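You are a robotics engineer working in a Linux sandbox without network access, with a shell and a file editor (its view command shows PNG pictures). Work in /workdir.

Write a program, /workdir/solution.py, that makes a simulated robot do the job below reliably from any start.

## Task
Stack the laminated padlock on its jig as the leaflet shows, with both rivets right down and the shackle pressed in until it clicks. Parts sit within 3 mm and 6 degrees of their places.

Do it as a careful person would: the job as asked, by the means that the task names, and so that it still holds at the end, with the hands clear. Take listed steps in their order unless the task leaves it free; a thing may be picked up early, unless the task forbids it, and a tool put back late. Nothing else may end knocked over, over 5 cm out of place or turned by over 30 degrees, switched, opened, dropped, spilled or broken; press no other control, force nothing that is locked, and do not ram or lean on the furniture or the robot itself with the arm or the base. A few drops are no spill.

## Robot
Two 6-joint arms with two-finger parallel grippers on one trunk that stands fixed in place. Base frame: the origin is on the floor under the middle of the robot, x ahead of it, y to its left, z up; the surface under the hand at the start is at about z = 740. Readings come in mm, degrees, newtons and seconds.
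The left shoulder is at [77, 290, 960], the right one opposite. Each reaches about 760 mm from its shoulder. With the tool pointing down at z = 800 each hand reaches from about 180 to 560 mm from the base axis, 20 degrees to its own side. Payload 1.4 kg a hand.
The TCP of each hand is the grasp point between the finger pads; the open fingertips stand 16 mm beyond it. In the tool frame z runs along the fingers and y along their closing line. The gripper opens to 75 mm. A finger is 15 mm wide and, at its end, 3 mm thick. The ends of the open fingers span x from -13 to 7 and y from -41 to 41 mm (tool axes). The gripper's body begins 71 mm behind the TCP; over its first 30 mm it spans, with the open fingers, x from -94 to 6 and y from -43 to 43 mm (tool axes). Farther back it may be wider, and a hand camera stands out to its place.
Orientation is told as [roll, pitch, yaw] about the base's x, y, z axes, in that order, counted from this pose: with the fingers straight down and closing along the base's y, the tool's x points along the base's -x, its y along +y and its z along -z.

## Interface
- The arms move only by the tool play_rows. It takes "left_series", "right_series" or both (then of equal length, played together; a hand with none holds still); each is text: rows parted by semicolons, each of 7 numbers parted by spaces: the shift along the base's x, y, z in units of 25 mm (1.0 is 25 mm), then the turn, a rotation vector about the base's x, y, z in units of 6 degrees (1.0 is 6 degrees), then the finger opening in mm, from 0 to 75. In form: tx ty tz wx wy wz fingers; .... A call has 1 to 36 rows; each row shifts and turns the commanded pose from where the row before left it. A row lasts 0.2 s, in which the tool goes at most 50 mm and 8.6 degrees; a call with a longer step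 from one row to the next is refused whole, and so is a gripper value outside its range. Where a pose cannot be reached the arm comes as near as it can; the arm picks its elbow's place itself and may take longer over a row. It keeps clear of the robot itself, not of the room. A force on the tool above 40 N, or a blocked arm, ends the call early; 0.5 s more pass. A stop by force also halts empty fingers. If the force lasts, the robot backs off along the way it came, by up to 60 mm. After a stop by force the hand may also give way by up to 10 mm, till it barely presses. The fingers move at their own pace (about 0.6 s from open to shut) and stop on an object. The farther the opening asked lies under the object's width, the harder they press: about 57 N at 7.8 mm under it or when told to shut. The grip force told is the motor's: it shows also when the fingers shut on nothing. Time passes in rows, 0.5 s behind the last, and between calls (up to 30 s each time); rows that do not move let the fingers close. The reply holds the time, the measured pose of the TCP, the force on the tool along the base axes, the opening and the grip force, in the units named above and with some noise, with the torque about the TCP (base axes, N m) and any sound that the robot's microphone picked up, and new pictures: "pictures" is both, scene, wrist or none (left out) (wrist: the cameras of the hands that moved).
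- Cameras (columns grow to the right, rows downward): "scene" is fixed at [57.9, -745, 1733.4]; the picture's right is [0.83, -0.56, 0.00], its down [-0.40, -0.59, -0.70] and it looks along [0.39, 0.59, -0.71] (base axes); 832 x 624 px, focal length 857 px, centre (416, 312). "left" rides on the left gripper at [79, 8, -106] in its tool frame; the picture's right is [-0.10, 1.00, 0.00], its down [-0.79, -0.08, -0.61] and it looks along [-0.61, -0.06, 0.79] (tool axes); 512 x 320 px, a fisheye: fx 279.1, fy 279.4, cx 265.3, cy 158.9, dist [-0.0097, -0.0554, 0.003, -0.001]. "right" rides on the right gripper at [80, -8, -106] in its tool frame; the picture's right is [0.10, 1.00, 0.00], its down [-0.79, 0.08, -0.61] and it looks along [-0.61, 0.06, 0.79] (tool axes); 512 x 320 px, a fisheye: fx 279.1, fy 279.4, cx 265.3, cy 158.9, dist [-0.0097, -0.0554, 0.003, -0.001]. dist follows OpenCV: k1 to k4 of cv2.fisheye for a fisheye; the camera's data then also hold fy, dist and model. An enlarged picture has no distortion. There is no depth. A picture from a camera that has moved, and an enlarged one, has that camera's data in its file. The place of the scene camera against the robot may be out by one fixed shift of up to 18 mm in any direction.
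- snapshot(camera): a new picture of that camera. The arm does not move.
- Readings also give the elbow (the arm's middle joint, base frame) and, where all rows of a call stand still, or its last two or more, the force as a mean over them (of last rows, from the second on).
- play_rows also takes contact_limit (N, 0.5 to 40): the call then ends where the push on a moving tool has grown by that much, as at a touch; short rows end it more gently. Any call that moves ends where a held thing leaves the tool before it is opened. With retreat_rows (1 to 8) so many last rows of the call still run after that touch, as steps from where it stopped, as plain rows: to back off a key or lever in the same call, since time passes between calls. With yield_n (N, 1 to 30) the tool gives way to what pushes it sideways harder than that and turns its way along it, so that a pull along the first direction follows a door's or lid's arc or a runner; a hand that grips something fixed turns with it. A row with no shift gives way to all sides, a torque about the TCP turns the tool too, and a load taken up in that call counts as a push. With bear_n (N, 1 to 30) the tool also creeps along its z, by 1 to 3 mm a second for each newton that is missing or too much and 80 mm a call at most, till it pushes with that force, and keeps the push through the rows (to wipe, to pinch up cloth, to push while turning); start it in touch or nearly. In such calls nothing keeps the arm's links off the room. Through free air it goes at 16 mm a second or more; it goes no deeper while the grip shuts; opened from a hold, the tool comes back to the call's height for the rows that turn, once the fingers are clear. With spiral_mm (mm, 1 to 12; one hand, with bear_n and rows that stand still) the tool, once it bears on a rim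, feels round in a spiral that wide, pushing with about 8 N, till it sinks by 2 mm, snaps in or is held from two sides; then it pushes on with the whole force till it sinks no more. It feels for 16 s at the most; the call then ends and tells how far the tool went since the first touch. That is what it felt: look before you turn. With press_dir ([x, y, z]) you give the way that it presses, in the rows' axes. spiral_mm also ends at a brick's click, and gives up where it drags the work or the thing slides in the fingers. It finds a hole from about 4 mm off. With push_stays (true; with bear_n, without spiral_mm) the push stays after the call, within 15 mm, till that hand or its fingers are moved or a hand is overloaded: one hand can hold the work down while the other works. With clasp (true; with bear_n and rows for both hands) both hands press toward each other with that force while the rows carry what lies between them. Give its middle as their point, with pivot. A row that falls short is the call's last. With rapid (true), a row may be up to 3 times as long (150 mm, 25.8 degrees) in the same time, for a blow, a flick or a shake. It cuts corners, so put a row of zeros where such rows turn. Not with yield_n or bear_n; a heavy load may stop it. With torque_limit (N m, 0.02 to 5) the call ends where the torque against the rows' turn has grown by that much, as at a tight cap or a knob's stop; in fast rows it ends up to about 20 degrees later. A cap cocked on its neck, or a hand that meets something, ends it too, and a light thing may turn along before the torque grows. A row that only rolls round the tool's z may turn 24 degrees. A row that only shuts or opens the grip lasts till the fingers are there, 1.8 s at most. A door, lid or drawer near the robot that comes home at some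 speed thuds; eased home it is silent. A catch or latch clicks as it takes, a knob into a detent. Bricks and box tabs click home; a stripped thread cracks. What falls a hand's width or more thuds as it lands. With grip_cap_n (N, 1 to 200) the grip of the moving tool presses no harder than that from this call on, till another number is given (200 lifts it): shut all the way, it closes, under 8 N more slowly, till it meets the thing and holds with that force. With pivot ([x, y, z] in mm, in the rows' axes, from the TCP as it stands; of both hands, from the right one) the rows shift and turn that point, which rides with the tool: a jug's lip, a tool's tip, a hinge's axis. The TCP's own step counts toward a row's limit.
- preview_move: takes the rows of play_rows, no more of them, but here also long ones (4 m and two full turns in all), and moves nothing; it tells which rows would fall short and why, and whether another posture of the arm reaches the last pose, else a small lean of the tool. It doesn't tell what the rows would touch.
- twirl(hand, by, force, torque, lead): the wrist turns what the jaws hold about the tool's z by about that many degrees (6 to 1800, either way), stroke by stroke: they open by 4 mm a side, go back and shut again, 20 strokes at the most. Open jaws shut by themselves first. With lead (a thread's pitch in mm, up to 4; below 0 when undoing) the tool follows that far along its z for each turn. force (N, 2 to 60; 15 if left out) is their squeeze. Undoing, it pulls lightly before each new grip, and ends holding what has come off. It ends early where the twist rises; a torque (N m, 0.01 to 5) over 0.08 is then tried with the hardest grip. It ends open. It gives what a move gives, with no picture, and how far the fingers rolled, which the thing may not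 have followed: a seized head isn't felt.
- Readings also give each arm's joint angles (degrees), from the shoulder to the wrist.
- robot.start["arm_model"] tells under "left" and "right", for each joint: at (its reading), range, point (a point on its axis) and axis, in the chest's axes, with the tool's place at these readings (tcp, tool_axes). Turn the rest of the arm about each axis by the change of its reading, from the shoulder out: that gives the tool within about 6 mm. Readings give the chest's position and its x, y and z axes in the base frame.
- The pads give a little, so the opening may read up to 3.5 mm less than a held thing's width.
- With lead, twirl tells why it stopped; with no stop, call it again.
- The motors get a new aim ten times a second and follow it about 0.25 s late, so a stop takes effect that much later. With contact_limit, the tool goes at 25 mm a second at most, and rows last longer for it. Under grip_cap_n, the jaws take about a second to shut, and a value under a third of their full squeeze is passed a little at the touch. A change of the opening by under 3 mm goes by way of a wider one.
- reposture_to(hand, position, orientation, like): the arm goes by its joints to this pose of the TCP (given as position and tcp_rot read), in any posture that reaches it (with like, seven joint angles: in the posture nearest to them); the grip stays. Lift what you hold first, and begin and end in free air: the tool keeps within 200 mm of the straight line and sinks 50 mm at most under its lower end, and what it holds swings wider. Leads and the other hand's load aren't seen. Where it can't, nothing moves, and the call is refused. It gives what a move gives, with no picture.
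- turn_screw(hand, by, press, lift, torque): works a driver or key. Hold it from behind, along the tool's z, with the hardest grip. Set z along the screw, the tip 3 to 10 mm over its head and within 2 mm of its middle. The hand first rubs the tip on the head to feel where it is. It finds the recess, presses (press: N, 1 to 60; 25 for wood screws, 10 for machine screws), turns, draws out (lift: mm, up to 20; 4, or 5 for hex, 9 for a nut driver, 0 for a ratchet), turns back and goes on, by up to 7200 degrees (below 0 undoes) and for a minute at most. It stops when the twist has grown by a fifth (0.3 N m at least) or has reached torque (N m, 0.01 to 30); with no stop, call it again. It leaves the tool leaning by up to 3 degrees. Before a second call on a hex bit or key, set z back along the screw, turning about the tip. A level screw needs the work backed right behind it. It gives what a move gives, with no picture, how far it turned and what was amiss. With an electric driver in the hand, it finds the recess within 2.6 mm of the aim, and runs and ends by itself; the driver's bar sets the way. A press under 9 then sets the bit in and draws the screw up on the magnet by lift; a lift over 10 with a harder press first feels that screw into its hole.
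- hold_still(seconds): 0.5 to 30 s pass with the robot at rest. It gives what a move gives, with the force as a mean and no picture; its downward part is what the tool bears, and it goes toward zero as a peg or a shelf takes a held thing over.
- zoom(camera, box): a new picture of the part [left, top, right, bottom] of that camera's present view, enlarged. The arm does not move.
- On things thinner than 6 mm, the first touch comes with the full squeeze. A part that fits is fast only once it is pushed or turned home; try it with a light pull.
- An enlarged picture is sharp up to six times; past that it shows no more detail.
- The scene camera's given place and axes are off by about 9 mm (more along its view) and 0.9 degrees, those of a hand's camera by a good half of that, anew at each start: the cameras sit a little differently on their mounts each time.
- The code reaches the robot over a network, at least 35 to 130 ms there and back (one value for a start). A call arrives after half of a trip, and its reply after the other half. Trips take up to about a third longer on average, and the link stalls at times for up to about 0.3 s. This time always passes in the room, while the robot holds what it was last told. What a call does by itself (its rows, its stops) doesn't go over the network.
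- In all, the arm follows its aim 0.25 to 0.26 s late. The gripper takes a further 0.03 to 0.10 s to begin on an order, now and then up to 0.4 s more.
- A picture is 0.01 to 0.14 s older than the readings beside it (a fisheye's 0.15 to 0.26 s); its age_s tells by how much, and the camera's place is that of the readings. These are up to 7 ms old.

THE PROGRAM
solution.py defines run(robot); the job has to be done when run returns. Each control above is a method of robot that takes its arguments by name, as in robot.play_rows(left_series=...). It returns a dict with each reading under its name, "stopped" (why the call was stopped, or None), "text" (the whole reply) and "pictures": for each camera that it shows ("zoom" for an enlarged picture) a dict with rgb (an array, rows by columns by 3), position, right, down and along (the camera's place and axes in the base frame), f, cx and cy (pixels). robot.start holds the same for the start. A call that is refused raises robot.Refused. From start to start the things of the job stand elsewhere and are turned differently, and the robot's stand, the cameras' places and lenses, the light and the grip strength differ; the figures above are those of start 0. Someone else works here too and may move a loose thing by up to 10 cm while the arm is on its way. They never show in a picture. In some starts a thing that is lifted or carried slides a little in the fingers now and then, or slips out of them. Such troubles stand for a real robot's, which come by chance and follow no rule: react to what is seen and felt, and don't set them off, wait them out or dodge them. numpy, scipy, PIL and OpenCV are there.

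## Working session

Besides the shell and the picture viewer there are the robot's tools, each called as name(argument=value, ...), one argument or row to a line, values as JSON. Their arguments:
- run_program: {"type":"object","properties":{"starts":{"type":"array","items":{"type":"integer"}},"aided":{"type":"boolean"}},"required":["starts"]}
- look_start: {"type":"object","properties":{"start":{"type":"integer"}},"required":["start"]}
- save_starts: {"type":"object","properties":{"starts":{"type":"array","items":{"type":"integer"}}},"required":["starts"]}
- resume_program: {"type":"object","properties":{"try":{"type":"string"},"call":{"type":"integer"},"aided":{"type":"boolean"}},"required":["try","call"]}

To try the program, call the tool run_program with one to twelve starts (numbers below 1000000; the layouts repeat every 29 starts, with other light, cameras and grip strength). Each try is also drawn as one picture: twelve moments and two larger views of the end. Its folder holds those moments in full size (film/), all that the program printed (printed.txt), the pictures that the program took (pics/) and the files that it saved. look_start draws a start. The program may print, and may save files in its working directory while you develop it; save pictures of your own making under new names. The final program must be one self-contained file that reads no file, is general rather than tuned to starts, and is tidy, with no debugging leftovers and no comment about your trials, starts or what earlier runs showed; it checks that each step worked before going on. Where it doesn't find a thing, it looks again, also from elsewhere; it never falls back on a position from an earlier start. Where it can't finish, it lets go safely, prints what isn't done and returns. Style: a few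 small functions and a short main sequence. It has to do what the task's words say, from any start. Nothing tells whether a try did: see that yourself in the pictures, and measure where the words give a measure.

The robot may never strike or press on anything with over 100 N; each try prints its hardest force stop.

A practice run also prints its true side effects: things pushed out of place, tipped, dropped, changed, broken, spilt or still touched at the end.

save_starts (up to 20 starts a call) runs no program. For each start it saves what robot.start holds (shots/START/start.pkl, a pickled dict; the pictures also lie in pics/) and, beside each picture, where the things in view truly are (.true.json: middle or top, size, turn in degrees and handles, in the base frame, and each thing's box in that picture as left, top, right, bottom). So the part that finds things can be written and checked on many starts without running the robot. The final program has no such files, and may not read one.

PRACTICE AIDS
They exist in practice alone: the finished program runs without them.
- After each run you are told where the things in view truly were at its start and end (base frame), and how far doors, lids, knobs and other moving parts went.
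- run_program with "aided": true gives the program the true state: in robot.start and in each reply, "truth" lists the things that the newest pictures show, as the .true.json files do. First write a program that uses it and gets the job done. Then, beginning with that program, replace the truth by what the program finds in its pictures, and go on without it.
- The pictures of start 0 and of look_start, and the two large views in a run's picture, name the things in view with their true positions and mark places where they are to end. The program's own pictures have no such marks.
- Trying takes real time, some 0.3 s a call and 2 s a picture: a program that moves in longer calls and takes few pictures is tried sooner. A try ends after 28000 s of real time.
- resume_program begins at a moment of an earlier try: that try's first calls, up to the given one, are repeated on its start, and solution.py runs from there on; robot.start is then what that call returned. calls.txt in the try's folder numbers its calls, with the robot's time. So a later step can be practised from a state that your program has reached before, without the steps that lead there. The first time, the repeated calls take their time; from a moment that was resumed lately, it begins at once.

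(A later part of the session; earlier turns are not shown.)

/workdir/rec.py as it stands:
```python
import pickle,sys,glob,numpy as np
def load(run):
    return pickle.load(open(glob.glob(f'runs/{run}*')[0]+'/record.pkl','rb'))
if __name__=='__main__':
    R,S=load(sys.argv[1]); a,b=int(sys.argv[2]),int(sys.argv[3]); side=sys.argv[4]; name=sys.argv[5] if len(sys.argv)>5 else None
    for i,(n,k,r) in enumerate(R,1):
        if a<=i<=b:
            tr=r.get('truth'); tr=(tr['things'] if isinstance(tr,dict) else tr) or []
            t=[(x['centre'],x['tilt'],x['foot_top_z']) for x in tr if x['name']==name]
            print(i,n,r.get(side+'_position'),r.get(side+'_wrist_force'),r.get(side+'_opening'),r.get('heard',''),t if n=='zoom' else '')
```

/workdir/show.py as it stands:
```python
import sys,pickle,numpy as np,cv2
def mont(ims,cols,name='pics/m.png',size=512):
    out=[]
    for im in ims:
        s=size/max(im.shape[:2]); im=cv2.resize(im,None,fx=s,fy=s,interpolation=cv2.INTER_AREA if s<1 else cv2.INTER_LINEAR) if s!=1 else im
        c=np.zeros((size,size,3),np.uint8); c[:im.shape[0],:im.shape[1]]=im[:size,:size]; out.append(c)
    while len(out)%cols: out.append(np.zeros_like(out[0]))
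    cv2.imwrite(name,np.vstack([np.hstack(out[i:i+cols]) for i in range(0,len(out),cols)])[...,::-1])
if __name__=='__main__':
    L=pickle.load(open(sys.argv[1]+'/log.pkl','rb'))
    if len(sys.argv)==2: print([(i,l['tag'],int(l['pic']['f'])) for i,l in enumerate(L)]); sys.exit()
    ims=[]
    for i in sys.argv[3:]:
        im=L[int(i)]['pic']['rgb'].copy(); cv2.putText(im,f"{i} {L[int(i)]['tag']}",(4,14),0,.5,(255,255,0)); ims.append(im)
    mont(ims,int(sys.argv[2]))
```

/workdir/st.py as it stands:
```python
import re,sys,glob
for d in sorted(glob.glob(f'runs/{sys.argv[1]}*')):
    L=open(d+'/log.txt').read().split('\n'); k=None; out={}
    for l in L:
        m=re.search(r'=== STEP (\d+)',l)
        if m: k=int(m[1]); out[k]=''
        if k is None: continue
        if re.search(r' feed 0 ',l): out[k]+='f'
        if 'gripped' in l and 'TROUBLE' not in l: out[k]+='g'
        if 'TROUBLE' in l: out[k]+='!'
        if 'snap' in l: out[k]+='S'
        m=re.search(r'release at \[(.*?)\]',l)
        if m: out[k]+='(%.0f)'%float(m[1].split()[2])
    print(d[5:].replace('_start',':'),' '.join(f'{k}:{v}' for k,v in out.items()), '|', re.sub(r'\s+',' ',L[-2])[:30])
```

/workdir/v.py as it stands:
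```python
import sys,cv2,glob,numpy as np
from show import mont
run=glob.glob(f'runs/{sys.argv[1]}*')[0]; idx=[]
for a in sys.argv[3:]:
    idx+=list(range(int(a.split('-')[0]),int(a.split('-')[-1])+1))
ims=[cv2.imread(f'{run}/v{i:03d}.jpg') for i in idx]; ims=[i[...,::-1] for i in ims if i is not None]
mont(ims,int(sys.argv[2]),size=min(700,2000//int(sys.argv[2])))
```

```bash
cd /workdir && grep -H TROUBLE runs/019*/log.txt; grep -E "PIC.*(bar|cylinder)" runs/019_start9/log.txt | cut -c1-250 | head -30
```

```text
runs/019_start12/log.txt:[291] TROUBLE the locking bar is not seen where it should be
runs/019_start13/log.txt:[132] TROUBLE the right arm was stopped (stopped in row 11 (right hand): the held thing left the tool; the commanded pose is now the measured one)
runs/019_start9/log.txt:[324] TROUBLE the locking bar is not seen where it should be
runs/019_start9/log.txt:[332] TROUBLE the locking bar is not seen where it should be
runs/019_start9/log.txt:[340] TROUBLE the locking bar is not seen where it should be
runs/019_start9/log.txt:[348] TROUBLE the locking bar is not seen where it should be
runs/019_start9/log.txt:[356] TROUBLE the locking bar is not seen where it should be
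[9] PIC 15 lock cylinder 0.77 [ 550.13 -189.90  748.00    0.00    0.00    0.00] 1 TRUE [520.0, -188.0, 758.0] yaw -98.0 tilt 0 z [748.0, 768.0]
[9] PIC 16 locking bar 0.58 [ 514.32 -193.74  748.00    0.00    0.00   22.18] 1 TRUE [481.0, -188.0, 755.0] yaw -88.0 tilt 26 z [748.0, 762.0]
[98] PIC 40 lock cylinder at [  15.55 -140.97   -2.60    0.03    0.00   -5.78] TRUE [520.0, -188.0, 758.0] yaw -98.0 tilt 0 z [748.0, 768.0]
[100] PIC 41 lock cylinder at [  15.42 -140.86   -2.60    0.06   -0.00   -5.78] TRUE [520.0, -188.0, 758.0] yaw -98.0 tilt 0 z [748.0, 768.0]
[106] PIC 42 lock cylinder at [  15.39 -140.86   -2.59    0.06    0.01   -5.78] TRUE [520.0, -188.0, 758.0] yaw -98.0 tilt 0 z [748.0, 768.0]
[112] PIC 43 lock cylinder at [  15.38 -140.83   -2.59    0.08    0.01   -5.78] TRUE [520.0, -188.0, 758.0] yaw -98.0 tilt 0 z [748.0, 768.0]
[120] PIC 44 lock cylinder at [-2.40  0.89 44.23  0.78 -0.45 -0.67] TRUE [503.0, -46.0, 804.0] yaw -93.0 tilt 1 z [794.0, 815.0]
[124] PIC 45 lock cylinder at [ 1.27  1.40 24.33 -0.02 -0.93 -0.10] TRUE [507.0, -46.0, 784.0] yaw -92.0 tilt 0 z [774.0, 794.0]
[127] PIC 46 lock cylinder at [-0.31  0.34 19.01 -0.43  1.05 -0.08] TRUE [506.0, -46.0, 780.0] yaw -92.0 tilt 0 z [770.0, 790.0]
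[130] PIC 47 lock cylinder at [ 1.37  1.25 15.85  0.10  0.06 -0.08] TRUE [507.0, -46.0, 776.0] yaw -92.0 tilt 0 z [766.0, 786.0]
[133] PIC 48 lock cylinder at [ 1.42  1.32 15.82  0.29 -0.43 -0.10] TRUE [507.0, -46.0, 776.0] yaw -92.0 tilt 1 z [766.0, 786.0]
[136] PIC 49 lock cylinder at [ 1.49  1.38 15.69  0.68 -1.09 -0.07] TRUE [507.0, -46.0, 776.0] yaw -92.0 tilt 2 z [765.0, 786.0]
[139] PIC 50 lock cylinder at [ 1.48  1.39 15.60  1.11 -1.60 -0.03] TRUE [507.0, -46.0, 776.0] yaw -92.0 tilt 2 z [765.0, 786.0]
[141] PIC 51 lock cylinder at [ 0.76  1.22 42.34 -0.18  0.41 -0.67] TRUE [506.0, -47.0, 802.0] yaw -92.0 tilt 0 z [792.0, 812.0]
[147] PIC 52 lock cylinder at [ 1.61  1.01 24.89  0.46 -1.59 -0.13] TRUE [507.0, -47.0, 785.0] yaw -92.0 tilt 2 z [774.0, 795.0]
[150] PIC 53 lock cylinder at [-1.29 -0.35 17.82 -0.16  0.96 -0.28] TRUE [505.0, -48.0, 777.0] yaw -92.0 tilt 0 z [767.0, 787.0]
[153] PIC 54 lock cylinder at [ 0.80  0.83 18.09  0.13 -0.24 -0.28] TRUE [507.0, -47.0, 777.0] yaw -92.0 tilt 1 z [767.0, 787.0]
[156] PIC 55 lock cylinder at [-1.19 -0.47 13.48  0.14  0.23 -0.27] TRUE [505.0, -48.0, 773.0] yaw -92.0 tilt 1 z [763.0, 783.0]
[161] PIC 56 lock cylinder at [-0.23 -0.20 11.00  0.05 -0.01 -0.23] TRUE [505.0, -48.0, 771.0] yaw -92.0 tilt 0 z [761.0, 781.0]
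[324] PIC 102 locking bar at [ -20.55 -141.18   -2.60    0.00    0.00   16.40] TRUE [481.0, -188.0, 755.0] yaw -88.0 tilt 26 z [748.0, 762.0]
[330] PIC 103 locking bar 0.65 [ 514.82 -192.49  748.00    0.00    0.00   25.34] 1 TRUE [481.0, -188.0, 755.0] yaw -88.0 tilt 26 z [748.0, 762.0]
[332] PIC 104 locking bar at [ -19.91 -139.99   -2.60    0.00    0.00   19.56] TRUE [481.0, -188.0, 755.0] yaw -88.0 tilt 26 z [748.0, 762.0]
[338] PIC 105 locking bar 0.66 [ 514.78 -192.56  748.00    0.00    0.00   25.16] 1 TRUE [481.0, -188.0, 755.0] yaw -88.0 tilt 26 z [748.0, 762.0]
[340] PIC 106 locking bar at [ -19.96 -140.05   -2.60    0.00    0.00   19.38] TRUE [481.0, -188.0, 755.0] yaw -88.0 tilt 26 z [748.0, 762.0]
[346] PIC 107 locking bar 0.66 [ 514.79 -192.49  748.00    0.00    0.00   25.25] 1 TRUE [481.0, -188.0, 755.0] yaw -88.0 tilt 26 z [748.0, 762.0]
[348] PIC 108 locking bar at [ -19.94 -139.99   -2.60    0.00    0.00   19.47] TRUE [481.0, -188.0, 755.0] yaw -88.0 tilt 26 z [748.0, 762.0]
[354] PIC 109 locking bar 0.66 [ 514.74 -192.48  748.00    0.00    0.00   25.00] 1 TRUE [481.0, -188.0, 755.0] yaw -88.0 tilt 26 z [748.0, 762.0]
[356] PIC 110 locking bar at [ -20.00 -139.98   -2.60    0.00    0.00   19.22] TRUE [481.0, -188.0, 755.0] yaw -88.0 tilt 26 z [748.0, 762.0]
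```

```bash
cd /workdir && python v.py 019_start13 3 43-48 && cp pics/m.png pics/m13.png && python v.py 019_start9 3 14-16 102-104 && python rec.py 019_start13 130 140 right "lock cylinder"; grep -n "^\[13[0-9]\]" runs/019_start13/log.txt | grep play | cut -c1-260
```

```text
130 zoom None None None  [([491.0, -164.0, 758.0], 0, [748.0, 768.0])]
131 play_rows [488.8, -158.2, 774.8] [-0.2, 0.1, 1.0] 14.3  
132 play_rows [499.8, -47.1, 854.2] [1.3, 0.2, -0.9] 0.0  
133 play_rows [499.8, -47.2, 854.2] [0.9, 0.7, -0.7] 0.0  
134 play_rows [499.8, -47.1, 854.2] [0.6, 1.2, -0.1] 0.0  
135 play_rows [499.6, -46.8, 854.3] [0.8, 0.2, 0.3] 24.0  
136 play_rows [500.6, -46.4, 884.0] [3.2, 3.2, -0.2] 24.0  
137 play_rows [412.7, -54.6, 958.0] [3.9, 3.3, 2.7] 75.1  
138 zoom None None None  [([418.0, -101.0, 748.0], 90, [739.0, 758.0])]
139 play_rows [414.7, -111.7, 954.6] [2.1, 1.7, 0.6] 75.1  
140 zoom None None None  [([418.0, -101.0, 748.0], 90, [739.0, 758.0])]
256:[131]   play r 3 read-aim [ 3.22  1.40  6.21  0.33 -0.60  0.08] F [-0.20  0.10  1.00] open 14.3  
258:[132]   play r 12 read-aim [ 0.79 -4.58 41.79  0.28 -0.18 -0.01] F [ 1.30  0.20 -0.90] open 0.0 stopped in row 11 (right hand): the held thing left the tool; the commanded pose is now the measured one 
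260:[133]   play r 3 read-aim [ 0.00 -0.10  0.00  0.00 -0.10  0.00] F [ 0.90  0.70 -0.70] open 0.0  
261:[134]   play r 2 read-aim [-0.05 -0.36  0.00  0.00 -0.00  0.00] F [ 0.60  1.20 -0.10] open 0.0  
262:[135]   play r 3 read-aim [-0.25 -0.06  0.10 -0.00 -0.00  0.10] F [0.80 0.20 0.30] open 24.0  
263:[136]   play r 6 read-aim [-0.51 -0.94 -2.67 -0.27  0.52  0.04] F [ 3.20  3.20 -0.20] open 24.0  
264:[137]   play r 7 read-aim [ 3.68 -2.49  2.22 -0.20 -0.54  0.01] F [3.90 3.30 2.70] open 75.1  
267:[139]   play r 4 read-aim [ 1.56  0.43  0.86 -0.15 -0.20 -0.01] F [2.10 1.70 0.60] open 75.1  
```

View /workdir/pics/m13.png

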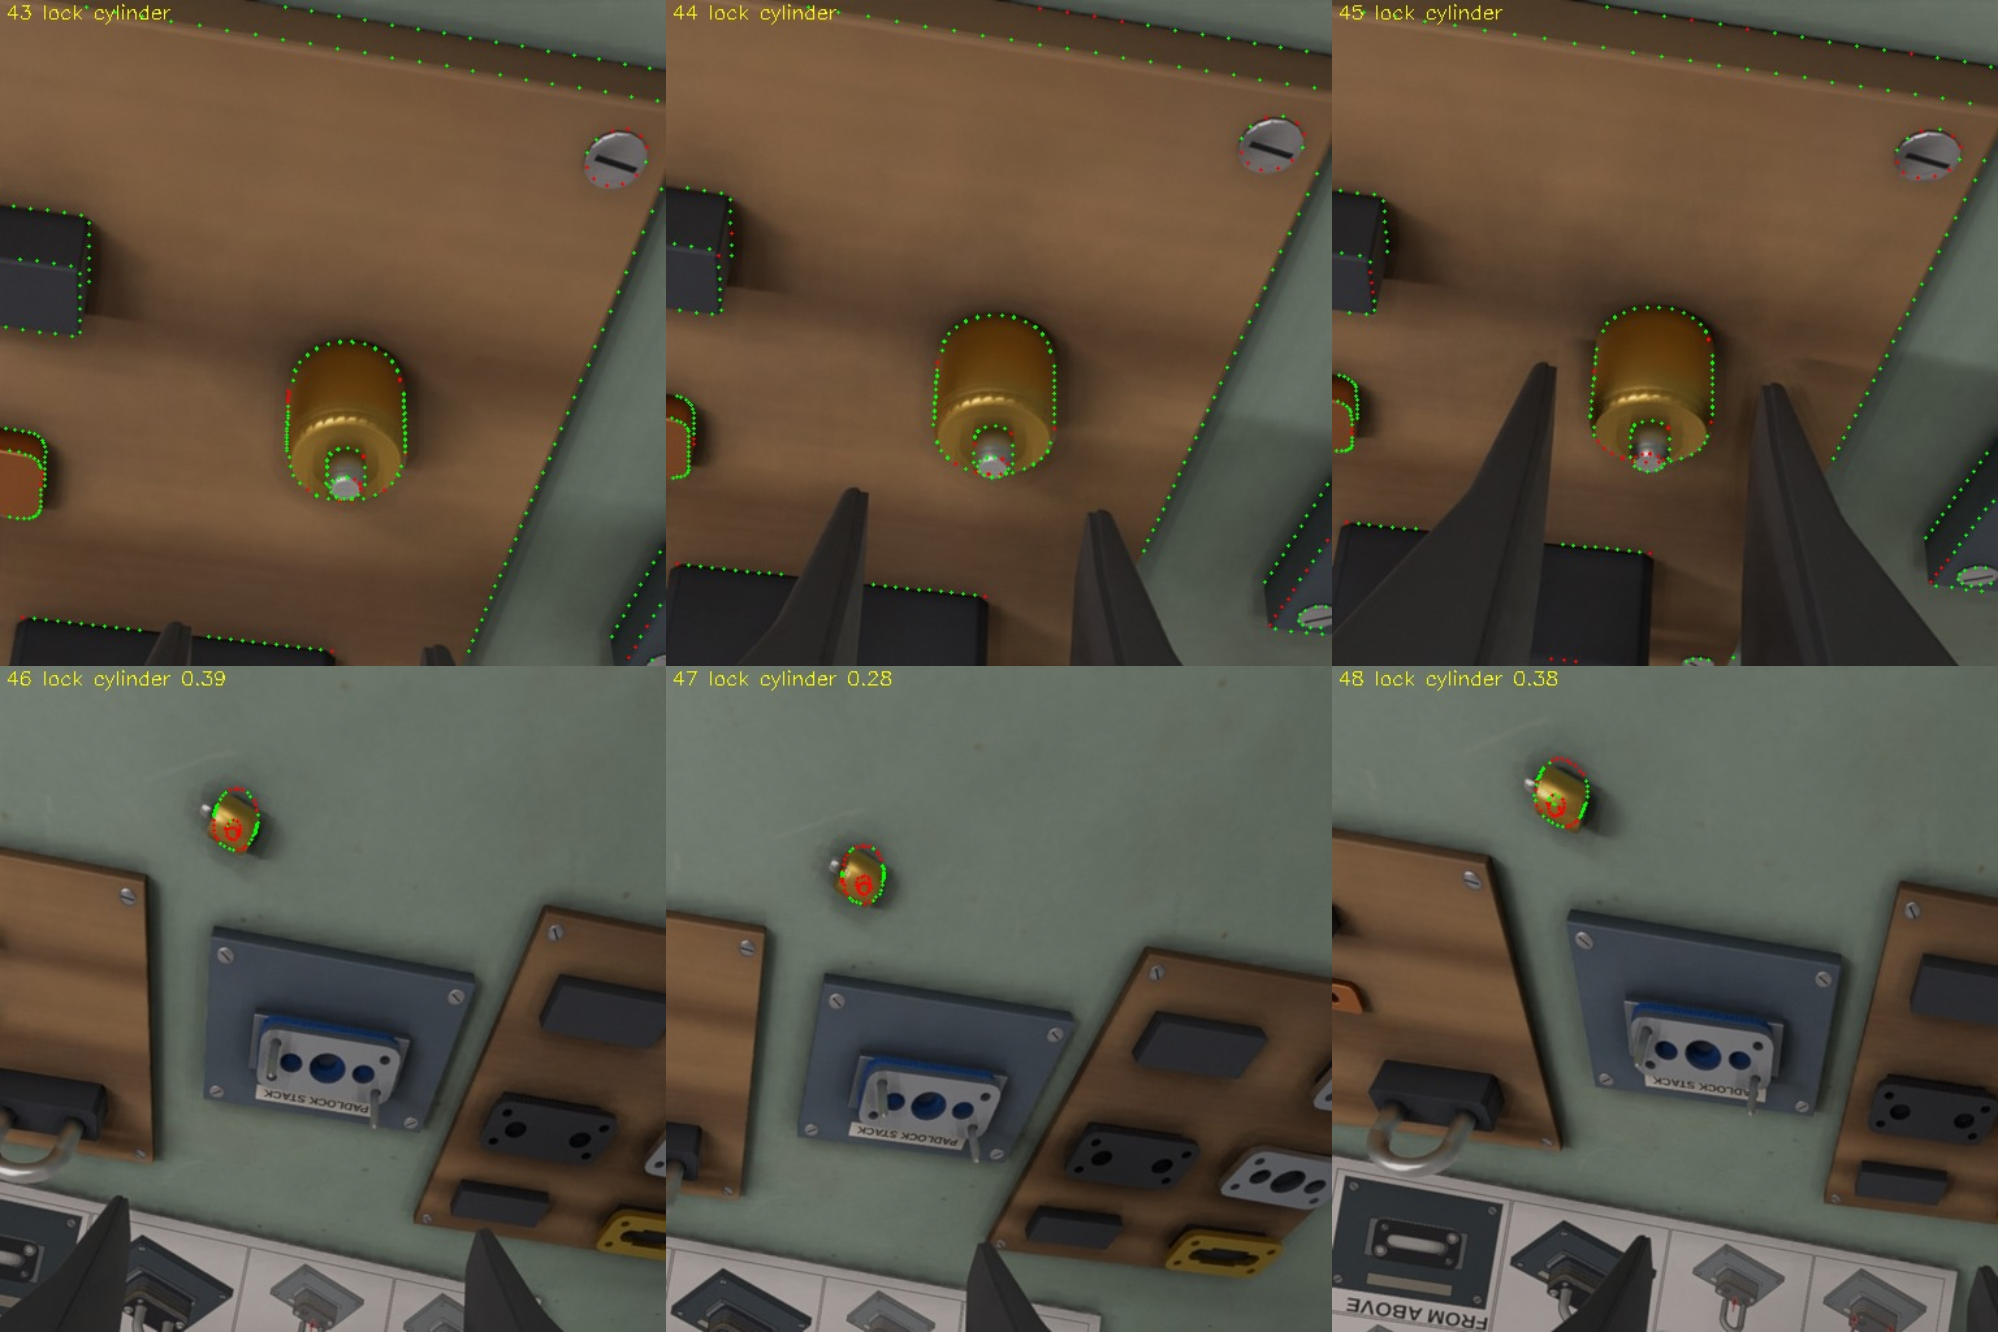

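View /workdir/pics/m.png

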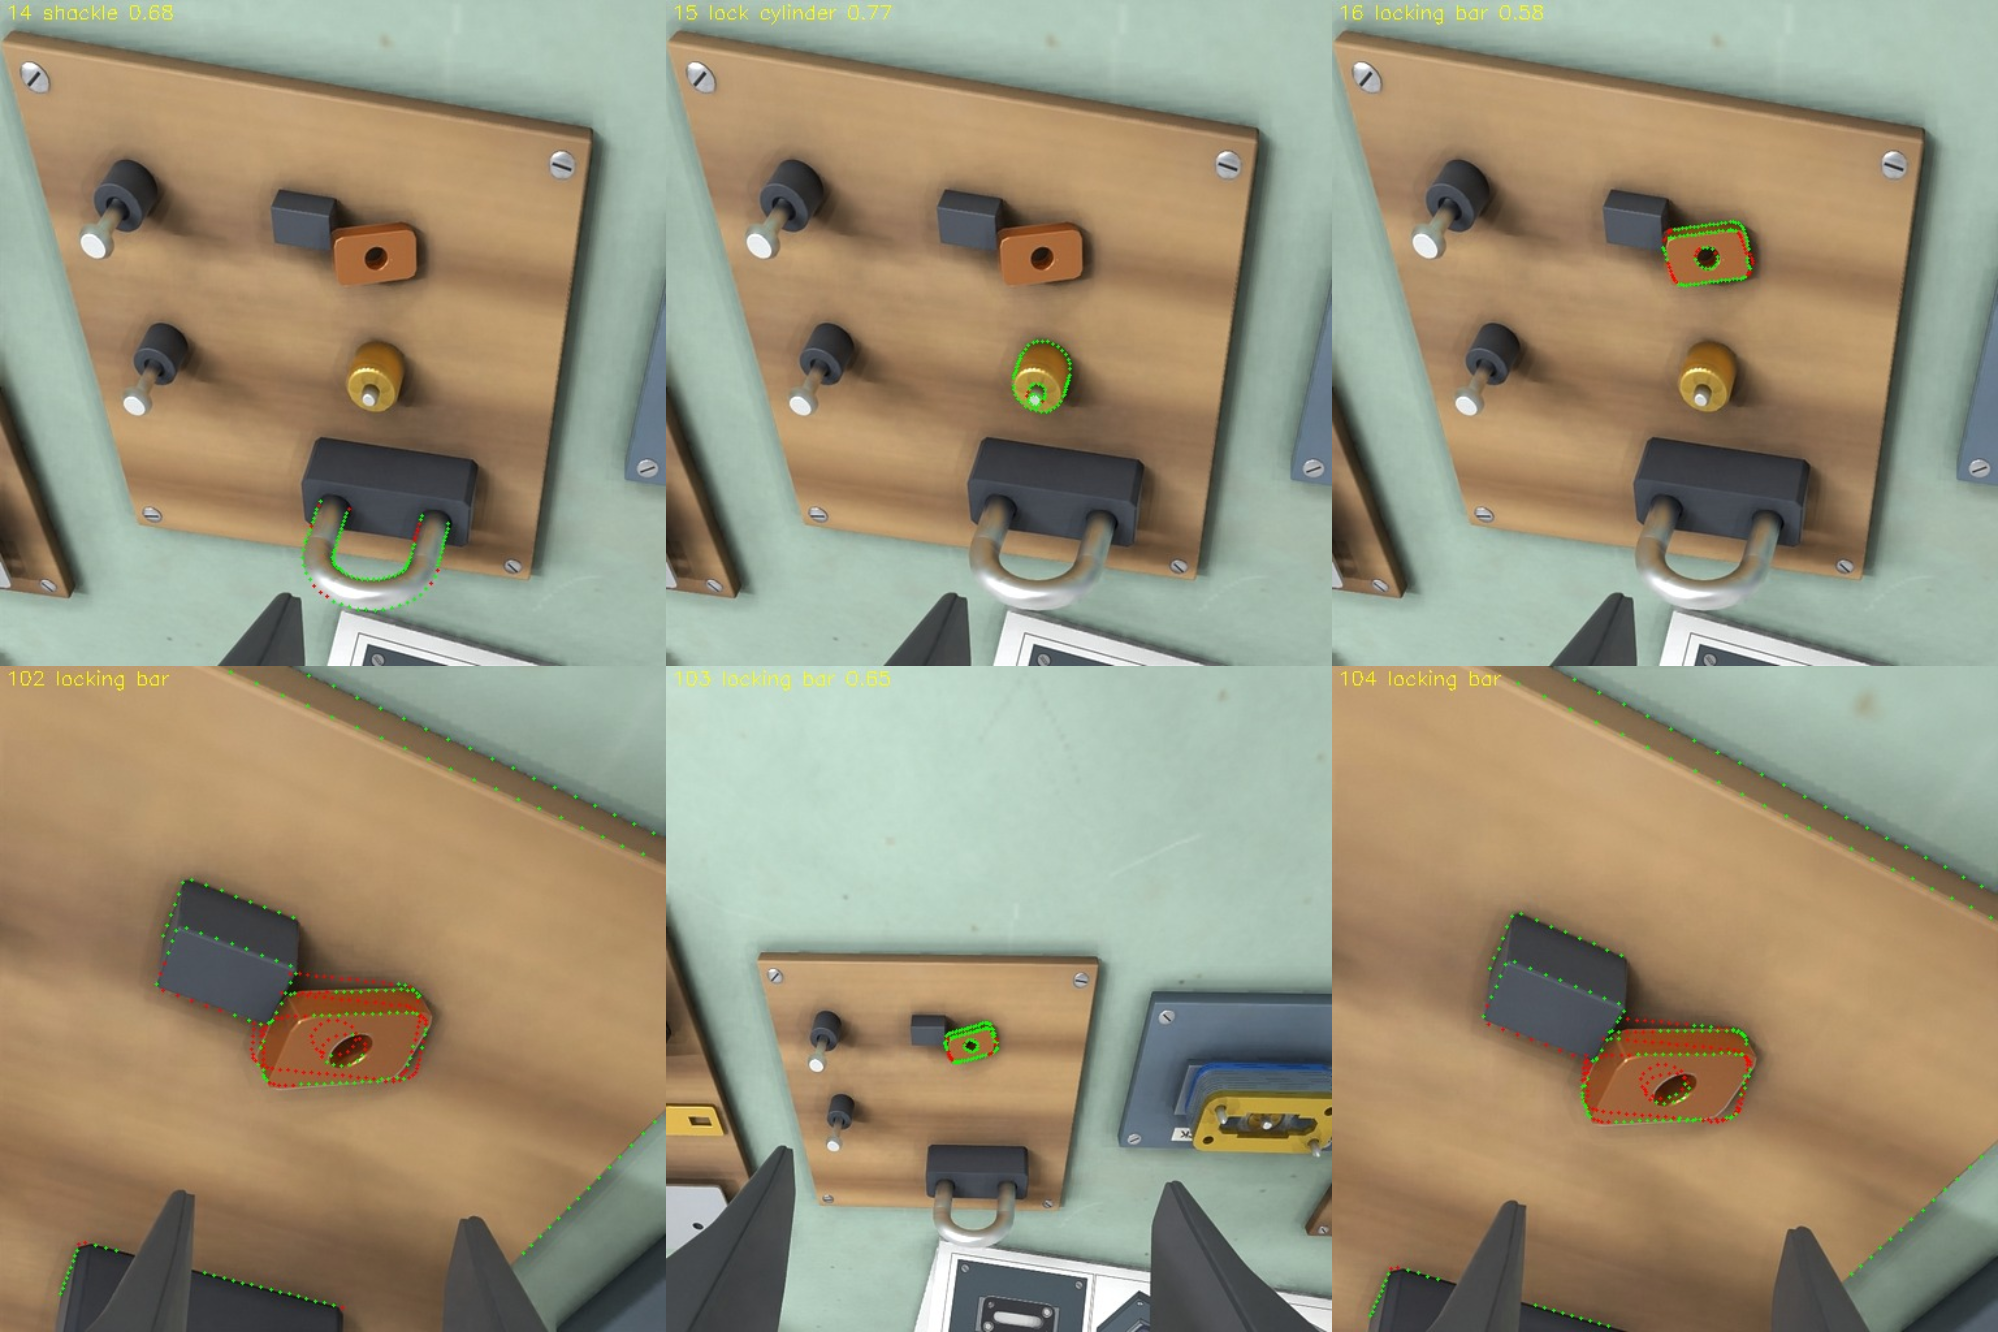

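```bash
cd /workdir && cat > t10.py <<'E'
import json,glob,pickle,numpy as np
for s in range(40):
    fs=glob.glob(f'shots/{s}/**/*.true.json',recursive=True)
    seen={}
    for f in fs:
        d=json.load(open(f)); d=d['things'] if isinstance(d,dict) else d
        for t in d: seen[(t['name'],tuple(t['centre']))]=t
    odd=[(t['name'],t['centre'],t['tilt'],t['yaw']) for t in seen.values() if t.get('tilt',0)>2 and t['centre'][1]>-320]
    bar=[(t['centre'],t['yaw']) for t in seen.values() if t['name'] in('locking bar','lock cylinder') and t['centre'][1]>-320]
    print(s,odd,bar if s<29 else '')
S=pickle.load(open('shots/0/start.pkl','rb'))
print(S['arm_model']['right'])
E
python t10.py | sed 's/\.0//g' | cut -c1-900; cat > mv.py <<'E'
import sys,glob,pickle,numpy as np
for d in sorted(glob.glob(f'runs/{sys.argv[1]}*')):
    try: R,S=pickle.load(open(d+'/record.pkl','rb'))
    except Exception: continue
    last={}; out=[]; held=False
    for i,(n,k,r) in enumerate([('s',{},S)]+R):
        tr=r.get('truth'); tr=(tr['things'] if isinstance(tr,dict) else tr) or []
        if n not in('zoom','s'): continue
        for t in tr:
            c=np.array(t['centre']); L=last.setdefault(t['name'],[])
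            if not L or min(np.linalg.norm(c-x) for x in L)>4:
                if L and np.linalg.norm(c[:2]-[506,-47])>40 and i>0 and (t['name'] not in('core plate','rivet') or len(L)>=(3 if t['name']=='core plate' else 2)): out.append((i,t['name'],t['centre'],t['tilt']))
                L.append(c)
    print(d,str(out).replace('.0','')[:400])
E
python mv.py 01[89]
```

```text
0 [('shackle', [562, -184, 780], 3, -90)] [([521, -189, 758], -115), ([478, -208, 760], -86)]
1 [('shackle', [562, -184, 780], 3, -90)] [([510, -208, 758], -99), ([513, -165, 750], -88)]
2 [('shackle', [562, -184, 780], 3, -90)] [([518, -169, 758], -87), ([492, -205, 750], -82)]
3 [('locking bar', [497, -213, 750], 180, -100), ('shackle', [562, -184, 780], 3, -90)] [([495, -168, 758], -80), ([497, -213, 750], -100)]
4 [('shackle', [562, -184, 780], 3, -90)] [([509, -170, 758], -71), ([505, -223, 750], -86)]
5 [('shackle', [562, -184, 780], 3, -90)] [([488, -161, 758], -97), ([513, -203, 750], -61)]
6 [('shackle', [562, -184, 780], 3, -90)] [([531, -191, 758], -119), ([574, -247, 750], -95)]
7 [('shackle', [562, -184, 780], 3, -90)] [([517, -212, 758], -68), ([564, -245, 750], -125)]
8 [('shackle', [562, -184, 780], 3, -90)] [([516, -198, 758], -110), ([473, -164, 750], -83)]
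9 [('locking bar', [481, -188, 755], 26, -88), ('shackle', [562, -184, 780], 3, -90)] [([520, -188, 758], -98), ([481, -188, 755], -88)]
10 [('shackle', [562, -184, 780], 3, -90)] [([516, -168, 758], -61), ([476, -207, 760], -90)]
11 [('shackle', [562, -184, 780], 3, -90)] [([514, -159, 758], -91), ([521, -207, 750], -84)]
12 [('shackle', [562, -184, 780], 3, -90)] [([490, -169, 758], -72), ([490, -207, 750], -90)]
13 [('shackle', [562, -184, 780], 3, -90)] [([491, -164, 758], -68), ([514, -217, 750], -93)]
14 [('shackle', [562, -184, 780], 3, -90)] [([511, -212, 758], -122), ([489, -164, 750], -82)]
15 [('shackle', [562, -184, 780], 3, -90)] [([532, -180, 758], -82), ([513, -220, 750], -124)]
16 [('shackle', [562, -184, 780], 3, -90)] [([494, -170, 758], -106), ([526, -209, 750], -94)]
17 [('shackle', [562, -184, 780], 3, -90)] [([504, -157, 758], -95), ([562, -241, 750], -114)]
18 [('shackle', [562, -184, 780], 3, -90)] [([506, -167, 758], -71), ([510, -217, 750], -94)]
19 [('shackle', [562, -184, 780], 3, -90)] [([523, -212, 758], -104), ([569, -246, 750], -66)]
20 [('shackle', [562, -184, 780], 3, -90)] [([517, -180, 758], -75), ([479, -176, 750], -73)]
21 [('shackle', [562, -184, 780], 3, -90)] [([514, -186, 758], -101), ([480, -168, 750], -90)]
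22 [('shackle', [562, -184, 780], 3, -90)] [([532, -176, 758], -79), ([484, -171, 750], -110)]
23 [('shackle', [562, -184, 780], 3, -90)] [([527, -170, 758], -98), ([557, -235, 750], -86)]
24 [('shackle', [562, -184, 780], 3, -90)] [([528, -184, 758], -54), ([492, -199, 750], -85)]
25 [('shackle', [562, -184, 780], 3, -90)] [([509, -172, 758], -91), ([476, -207, 760], -90)]
26 [('shackle', [562, -184, 780], 3, -90)] [([513, -164, 758], -83), ([489, -209, 750], -94)]
27 [('shackle', [562, -184, 780], 3, -90)] [([519, -176, 758], -112), ([522, -220, 750], -112)]
28 [('shackle', [562, -184, 780], 3, -90)] [([523, -178, 758], -71), ([488, -174, 750], -88)]
29 [('shackle', [562, -184, 780], 3, -90)] 
30 [('shackle', [562, -184, 780], 3, -90)] 
31 [('shackle', [562, -184, 780], 3, -90)] 
32 [('locking bar', [497, -213, 750], 180, -100), ('shackle', [562, -184, 780], 3, -90)] 
33 [('shackle', [562, -184, 780], 3, -90)] 
34 [('shackle', [562, -184, 780], 3, -90)] 
35 [('shackle', [562, -184, 780], 3, -90)] 
36 [('shackle', [562, -184, 780], 3, -90)] 
37 [('shackle', [562, -184, 780], 3, -90)] 
38 [('locking bar', [481, -188, 755], 26, -88), ('shackle', [562, -184, 780], 3, -90)] 
39 [('shackle', [562, -184, 780], 3, -90)] 
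{'at': [27.86, 9.87, 0, 94.9, 74.97, 89.54, 27.72], 'range': [[-148, 173], [-88, 118], [0, 0], [2, 175], [-88, 88], [2, 178], [-118, 118]], 'point': [[60, -300, -40.9], [77.7, -290.6, 0], [77.7, -290.6, 0], [117.7, -269.5, 260.1], [340.7, -151.6, 255.7], [375.9, -133.1, 181.9], [341, -151.2, 146.4]], 'axis': [[0, 0, 1], [-0.4673, 0.8841, 0], [0, 0, 0], [-0.4673, 0.8841, 0], [-0.4673, 0.8841, 0], [-0.8841, -0.4673, -0046], [0003, 0093, -1]], 'slides': [False, False, False, False, False, False, False], 'tcp': [297, -150.1, 15.4], 'tool_axes': [[-1, -0025, -0003], [-0025, 1, 0093], [0003, 0093, -1]]}
runs/018_start0 []
runs/018_start1 []
runs/018_start2 [(353, 'rivet', [586, -110, 743], 86)]
runs/018_start3 []
runs/018_start4 []
runs/018_start5 []
runs/018_start6 []
runs/018_start7 []
runs/019_start10 []
runs/019_start11 []
runs/019_start12 []
runs/019_start13 [(138, 'lock cylinder', [418, -101, 748], 90)]
runs/019_start3 []
runs/019_start6 []
runs/019_start8 []
runs/019_start9 []
```

```bash
cd /workdir && grep -H "left the tool" runs/*/log.txt runs/*/printed.txt runs/*/calls.txt 2>/dev/null | cut -c1-200 | head; grep -E "^\[3(3[5-9]|4[0-9]|5[0-3])\]" runs/018_start2/log.txt | sed -E 's/ +/ /g' | cut -c1-190 | tail -32; python st.py 018 | cut -c1-150
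```

```text
runs/019_start13/log.txt:[132]   play r 12 read-aim [ 0.79 -4.58 41.79  0.28 -0.18 -0.01] F [ 1.30  0.20 -0.90] open 0.0 stopped in row 11 (right hand): the held thing left the tool; the commanded pos
runs/019_start13/log.txt:[132] TROUBLE the right arm was stopped (stopped in row 11 (right hand): the held thing left the tool; the commanded pose is now the measured one)
runs/019_start13/log.txt:<run_path>.Trouble: the right arm was stopped (stopped in row 11 (right hand): the held thing left the tool; the commanded pose is now the measured one)
[340] feed 1 gap 9.3 [ 0.29 -0.23 -39.27 -0.10 -0.08 -0.03] lag [1.50 2.02 7.64]
[341] play r 1 read-aim [ 1.62 2.15 8.04 0.65 -0.45 0.35] F [0.50 1.10 0.80] open 6.6 
[342] creep [-0.03 0.14 -0.02]
[342] refit rivet 0.68 [-0.03 -0.21 -0.18 0.09 -0.13 0.00] 0.69 [ 0.24 -0.21 -0.42 0.05 -0.09 -0.00]
[342] locate 0.62 doubt 2.1 [ 3.30 1.92 -2.88 -0.57 0.19 -0.42] error [-7.58 2.14 1.51 0.75 -0.27 -0.95]
[342] guide [-0.11 0.37 31.21 0.04 -0.15 -0.02]
[342] PIC 102 rivet at [ 3.25 1.63 33.06 -0.29 -0.06 -0.35] TRUE [515.0, -71.0, 809.0] yaw -91.0 tilt 0 z [792.0, 825.0]
[342] feed 2 gap 3.1 [ -3.26 -1.61 -33.06 0.29 0.06 0.30] lag [1.59 2.28 8.02]
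[343] play r 1 read-aim [0.97 1.77 3.85 0.21 0.02 0.10] F [2.40 1.60 1.50] open 6.6 
[343] feed 3 gap -2.6 [ 0.03 0.37 -27.35 0.57 -0.45 0.40] lag [0.97 1.77 3.85]
[344] play r 1 read-aim [ 0.92 1.43 6.55 0.21 0.02 -0.10] F [ 0.10 -0.10 1.40] open 6.6 
[345] creep [-0.25 -0.13 -0.01]
[345] refit rivet 0.62 [ 0.03 0.15 0.12 -0.19 0.14 -0.00] 0.62 [-0.36 0.13 0.18 -0.24 0.71 0.00]
[345] locate 0.61 doubt 1.5 [-0.18 -0.20 -0.47 -0.15 0.15 -0.09] error [-4.28 4.01 -1.40 0.17 -0.08 -1.37]
[345] guide [-0.10 0.37 31.21 0.04 -0.15 -0.00]
[345] PIC 103 rivet at [-0.55 -0.58 26.69 -0.91 0.73 -0.49] TRUE [512.0, -73.0, 803.0] yaw -91.0 tilt 0 z [786.0, 820.0]
[345] feed 4 gap -3.3 [ 0.57 0.57 -26.69 0.90 -0.74 0.51] lag [0.67 1.30 6.54]
[346] play r 2 read-aim [-0.35 -0.85 10.45 -0.56 0.26 0.14] F [0.80 0.80 4.20] open 6.6 
[347] play r 4 read-aim [ 2.34 0.65 21.41 0.22 -0.95 0.37] F [-4.40 -1.60 5.00] open 6.6 
[348] play r 2 read-aim [ 2.36 0.92 22.10 0.23 -1.04 0.39] F [-2.90 -1.40 5.90] open 6.6 
[349] play r 2 read-aim [ 2.48 0.98 22.19 0.18 -1.07 0.39] F [-1.90 -1.80 6.00] open 6.6 
[350] play r 2 read-aim [ 2.57 1.10 22.20 0.27 -1.07 0.42] F [-3.60 -1.30 5.20] open 6.6 
[350] release at [ 0.86 0.64 25.46 0.22 -0.57 0.30]
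[351] play r 3 read-aim [ 1.67 0.90 23.60 0.08 -0.87 0.55] F [-1.90 -0.80 0.40] open 16.8 
[352] play r 9 read-aim [-0.71 -0.23 -8.50 -0.49 0.92 -0.04] F [ 1.20 0.90 -1.20] open 16.8 
[353] creep [-0.16 0.21 0.04]
[353] locate 0.54 doubt 2.2 [ 0.15 -0.62 -0.99 -0.23 -0.05 -0.04] error [-4.47 3.81 -1.87 0.02 0.07 -1.46]
[353] refit rivet 0.17 [ 0.85 1.37 0.01 -0.03 0.02 -0.00] 0.27 [-7.37 4.71 -0.83 -4.67 -7.10 0.01]
[353] PIC 104 rivet at [0.00 0.00 0.00 0.00 0.00 0.00] TRUE [497.0, -22.0, 773.0] yaw -90.0 tilt 0 z [756.0, 790.0]
[353] TROUBLE the rivet is not seen where it should be
[353] === STEP 10 cpu 39 t 296.9 374.9
[353] plan shackle cost 0.0 lean 20 yaw -0 54.4
018:0 0:gf(-2) 1:gff(0) 2:gf!f(-0) 3:!gf(-1) 4:gf(-1) 5:!gf(0) 6:gf(2) 7:gf(-2) 8:gf(3) 9:gf(2) 10:gf(1)S | [646] END cpu 54
018:1 0:gf(5) 1:gf(2) 2:gf(-0) 3:gff(3) 4:!gf(2) 5:gf(6) 6:gf(1) 7:gf(1) 8:gfffff!f(4) 9:gf(4) 10:gffS(1)! | [569] END cpu 66
018:2 0:gf(2) 1:gf(0) 2:gf(0) 3:gf(2) 4:gf(1) 5:gff(3) 6:gf(2) 7:gf(2) 8:gf(5) 9:gf(25)! 10:gfS(-0) | [381] END cpu 43
018:3  | [7] END cpu 1
018:4 0:gf(3) 1:gf(3) 2:gf(1) 3:gf(3) 4:gf(4) 5:gf(3) 6:gf(1) 7:gf(5) 8:gf(3) 9:gff(3) 10:gf(1)S! | [458] END cpu 50
018:5 0:gf(2) 1:gf(1) 2:gfff(1) 3:!g!f(1) 4:gf(0) 5:!g!!! | [298] END cpu 36
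018:6  | [21] END cpu 10
018:7 0:gf(1) 1:gf(3) 2:gf(1) 3:!gf(1) 4:!gff(3) 5:g!!f!! | [263] END cpu 31
```

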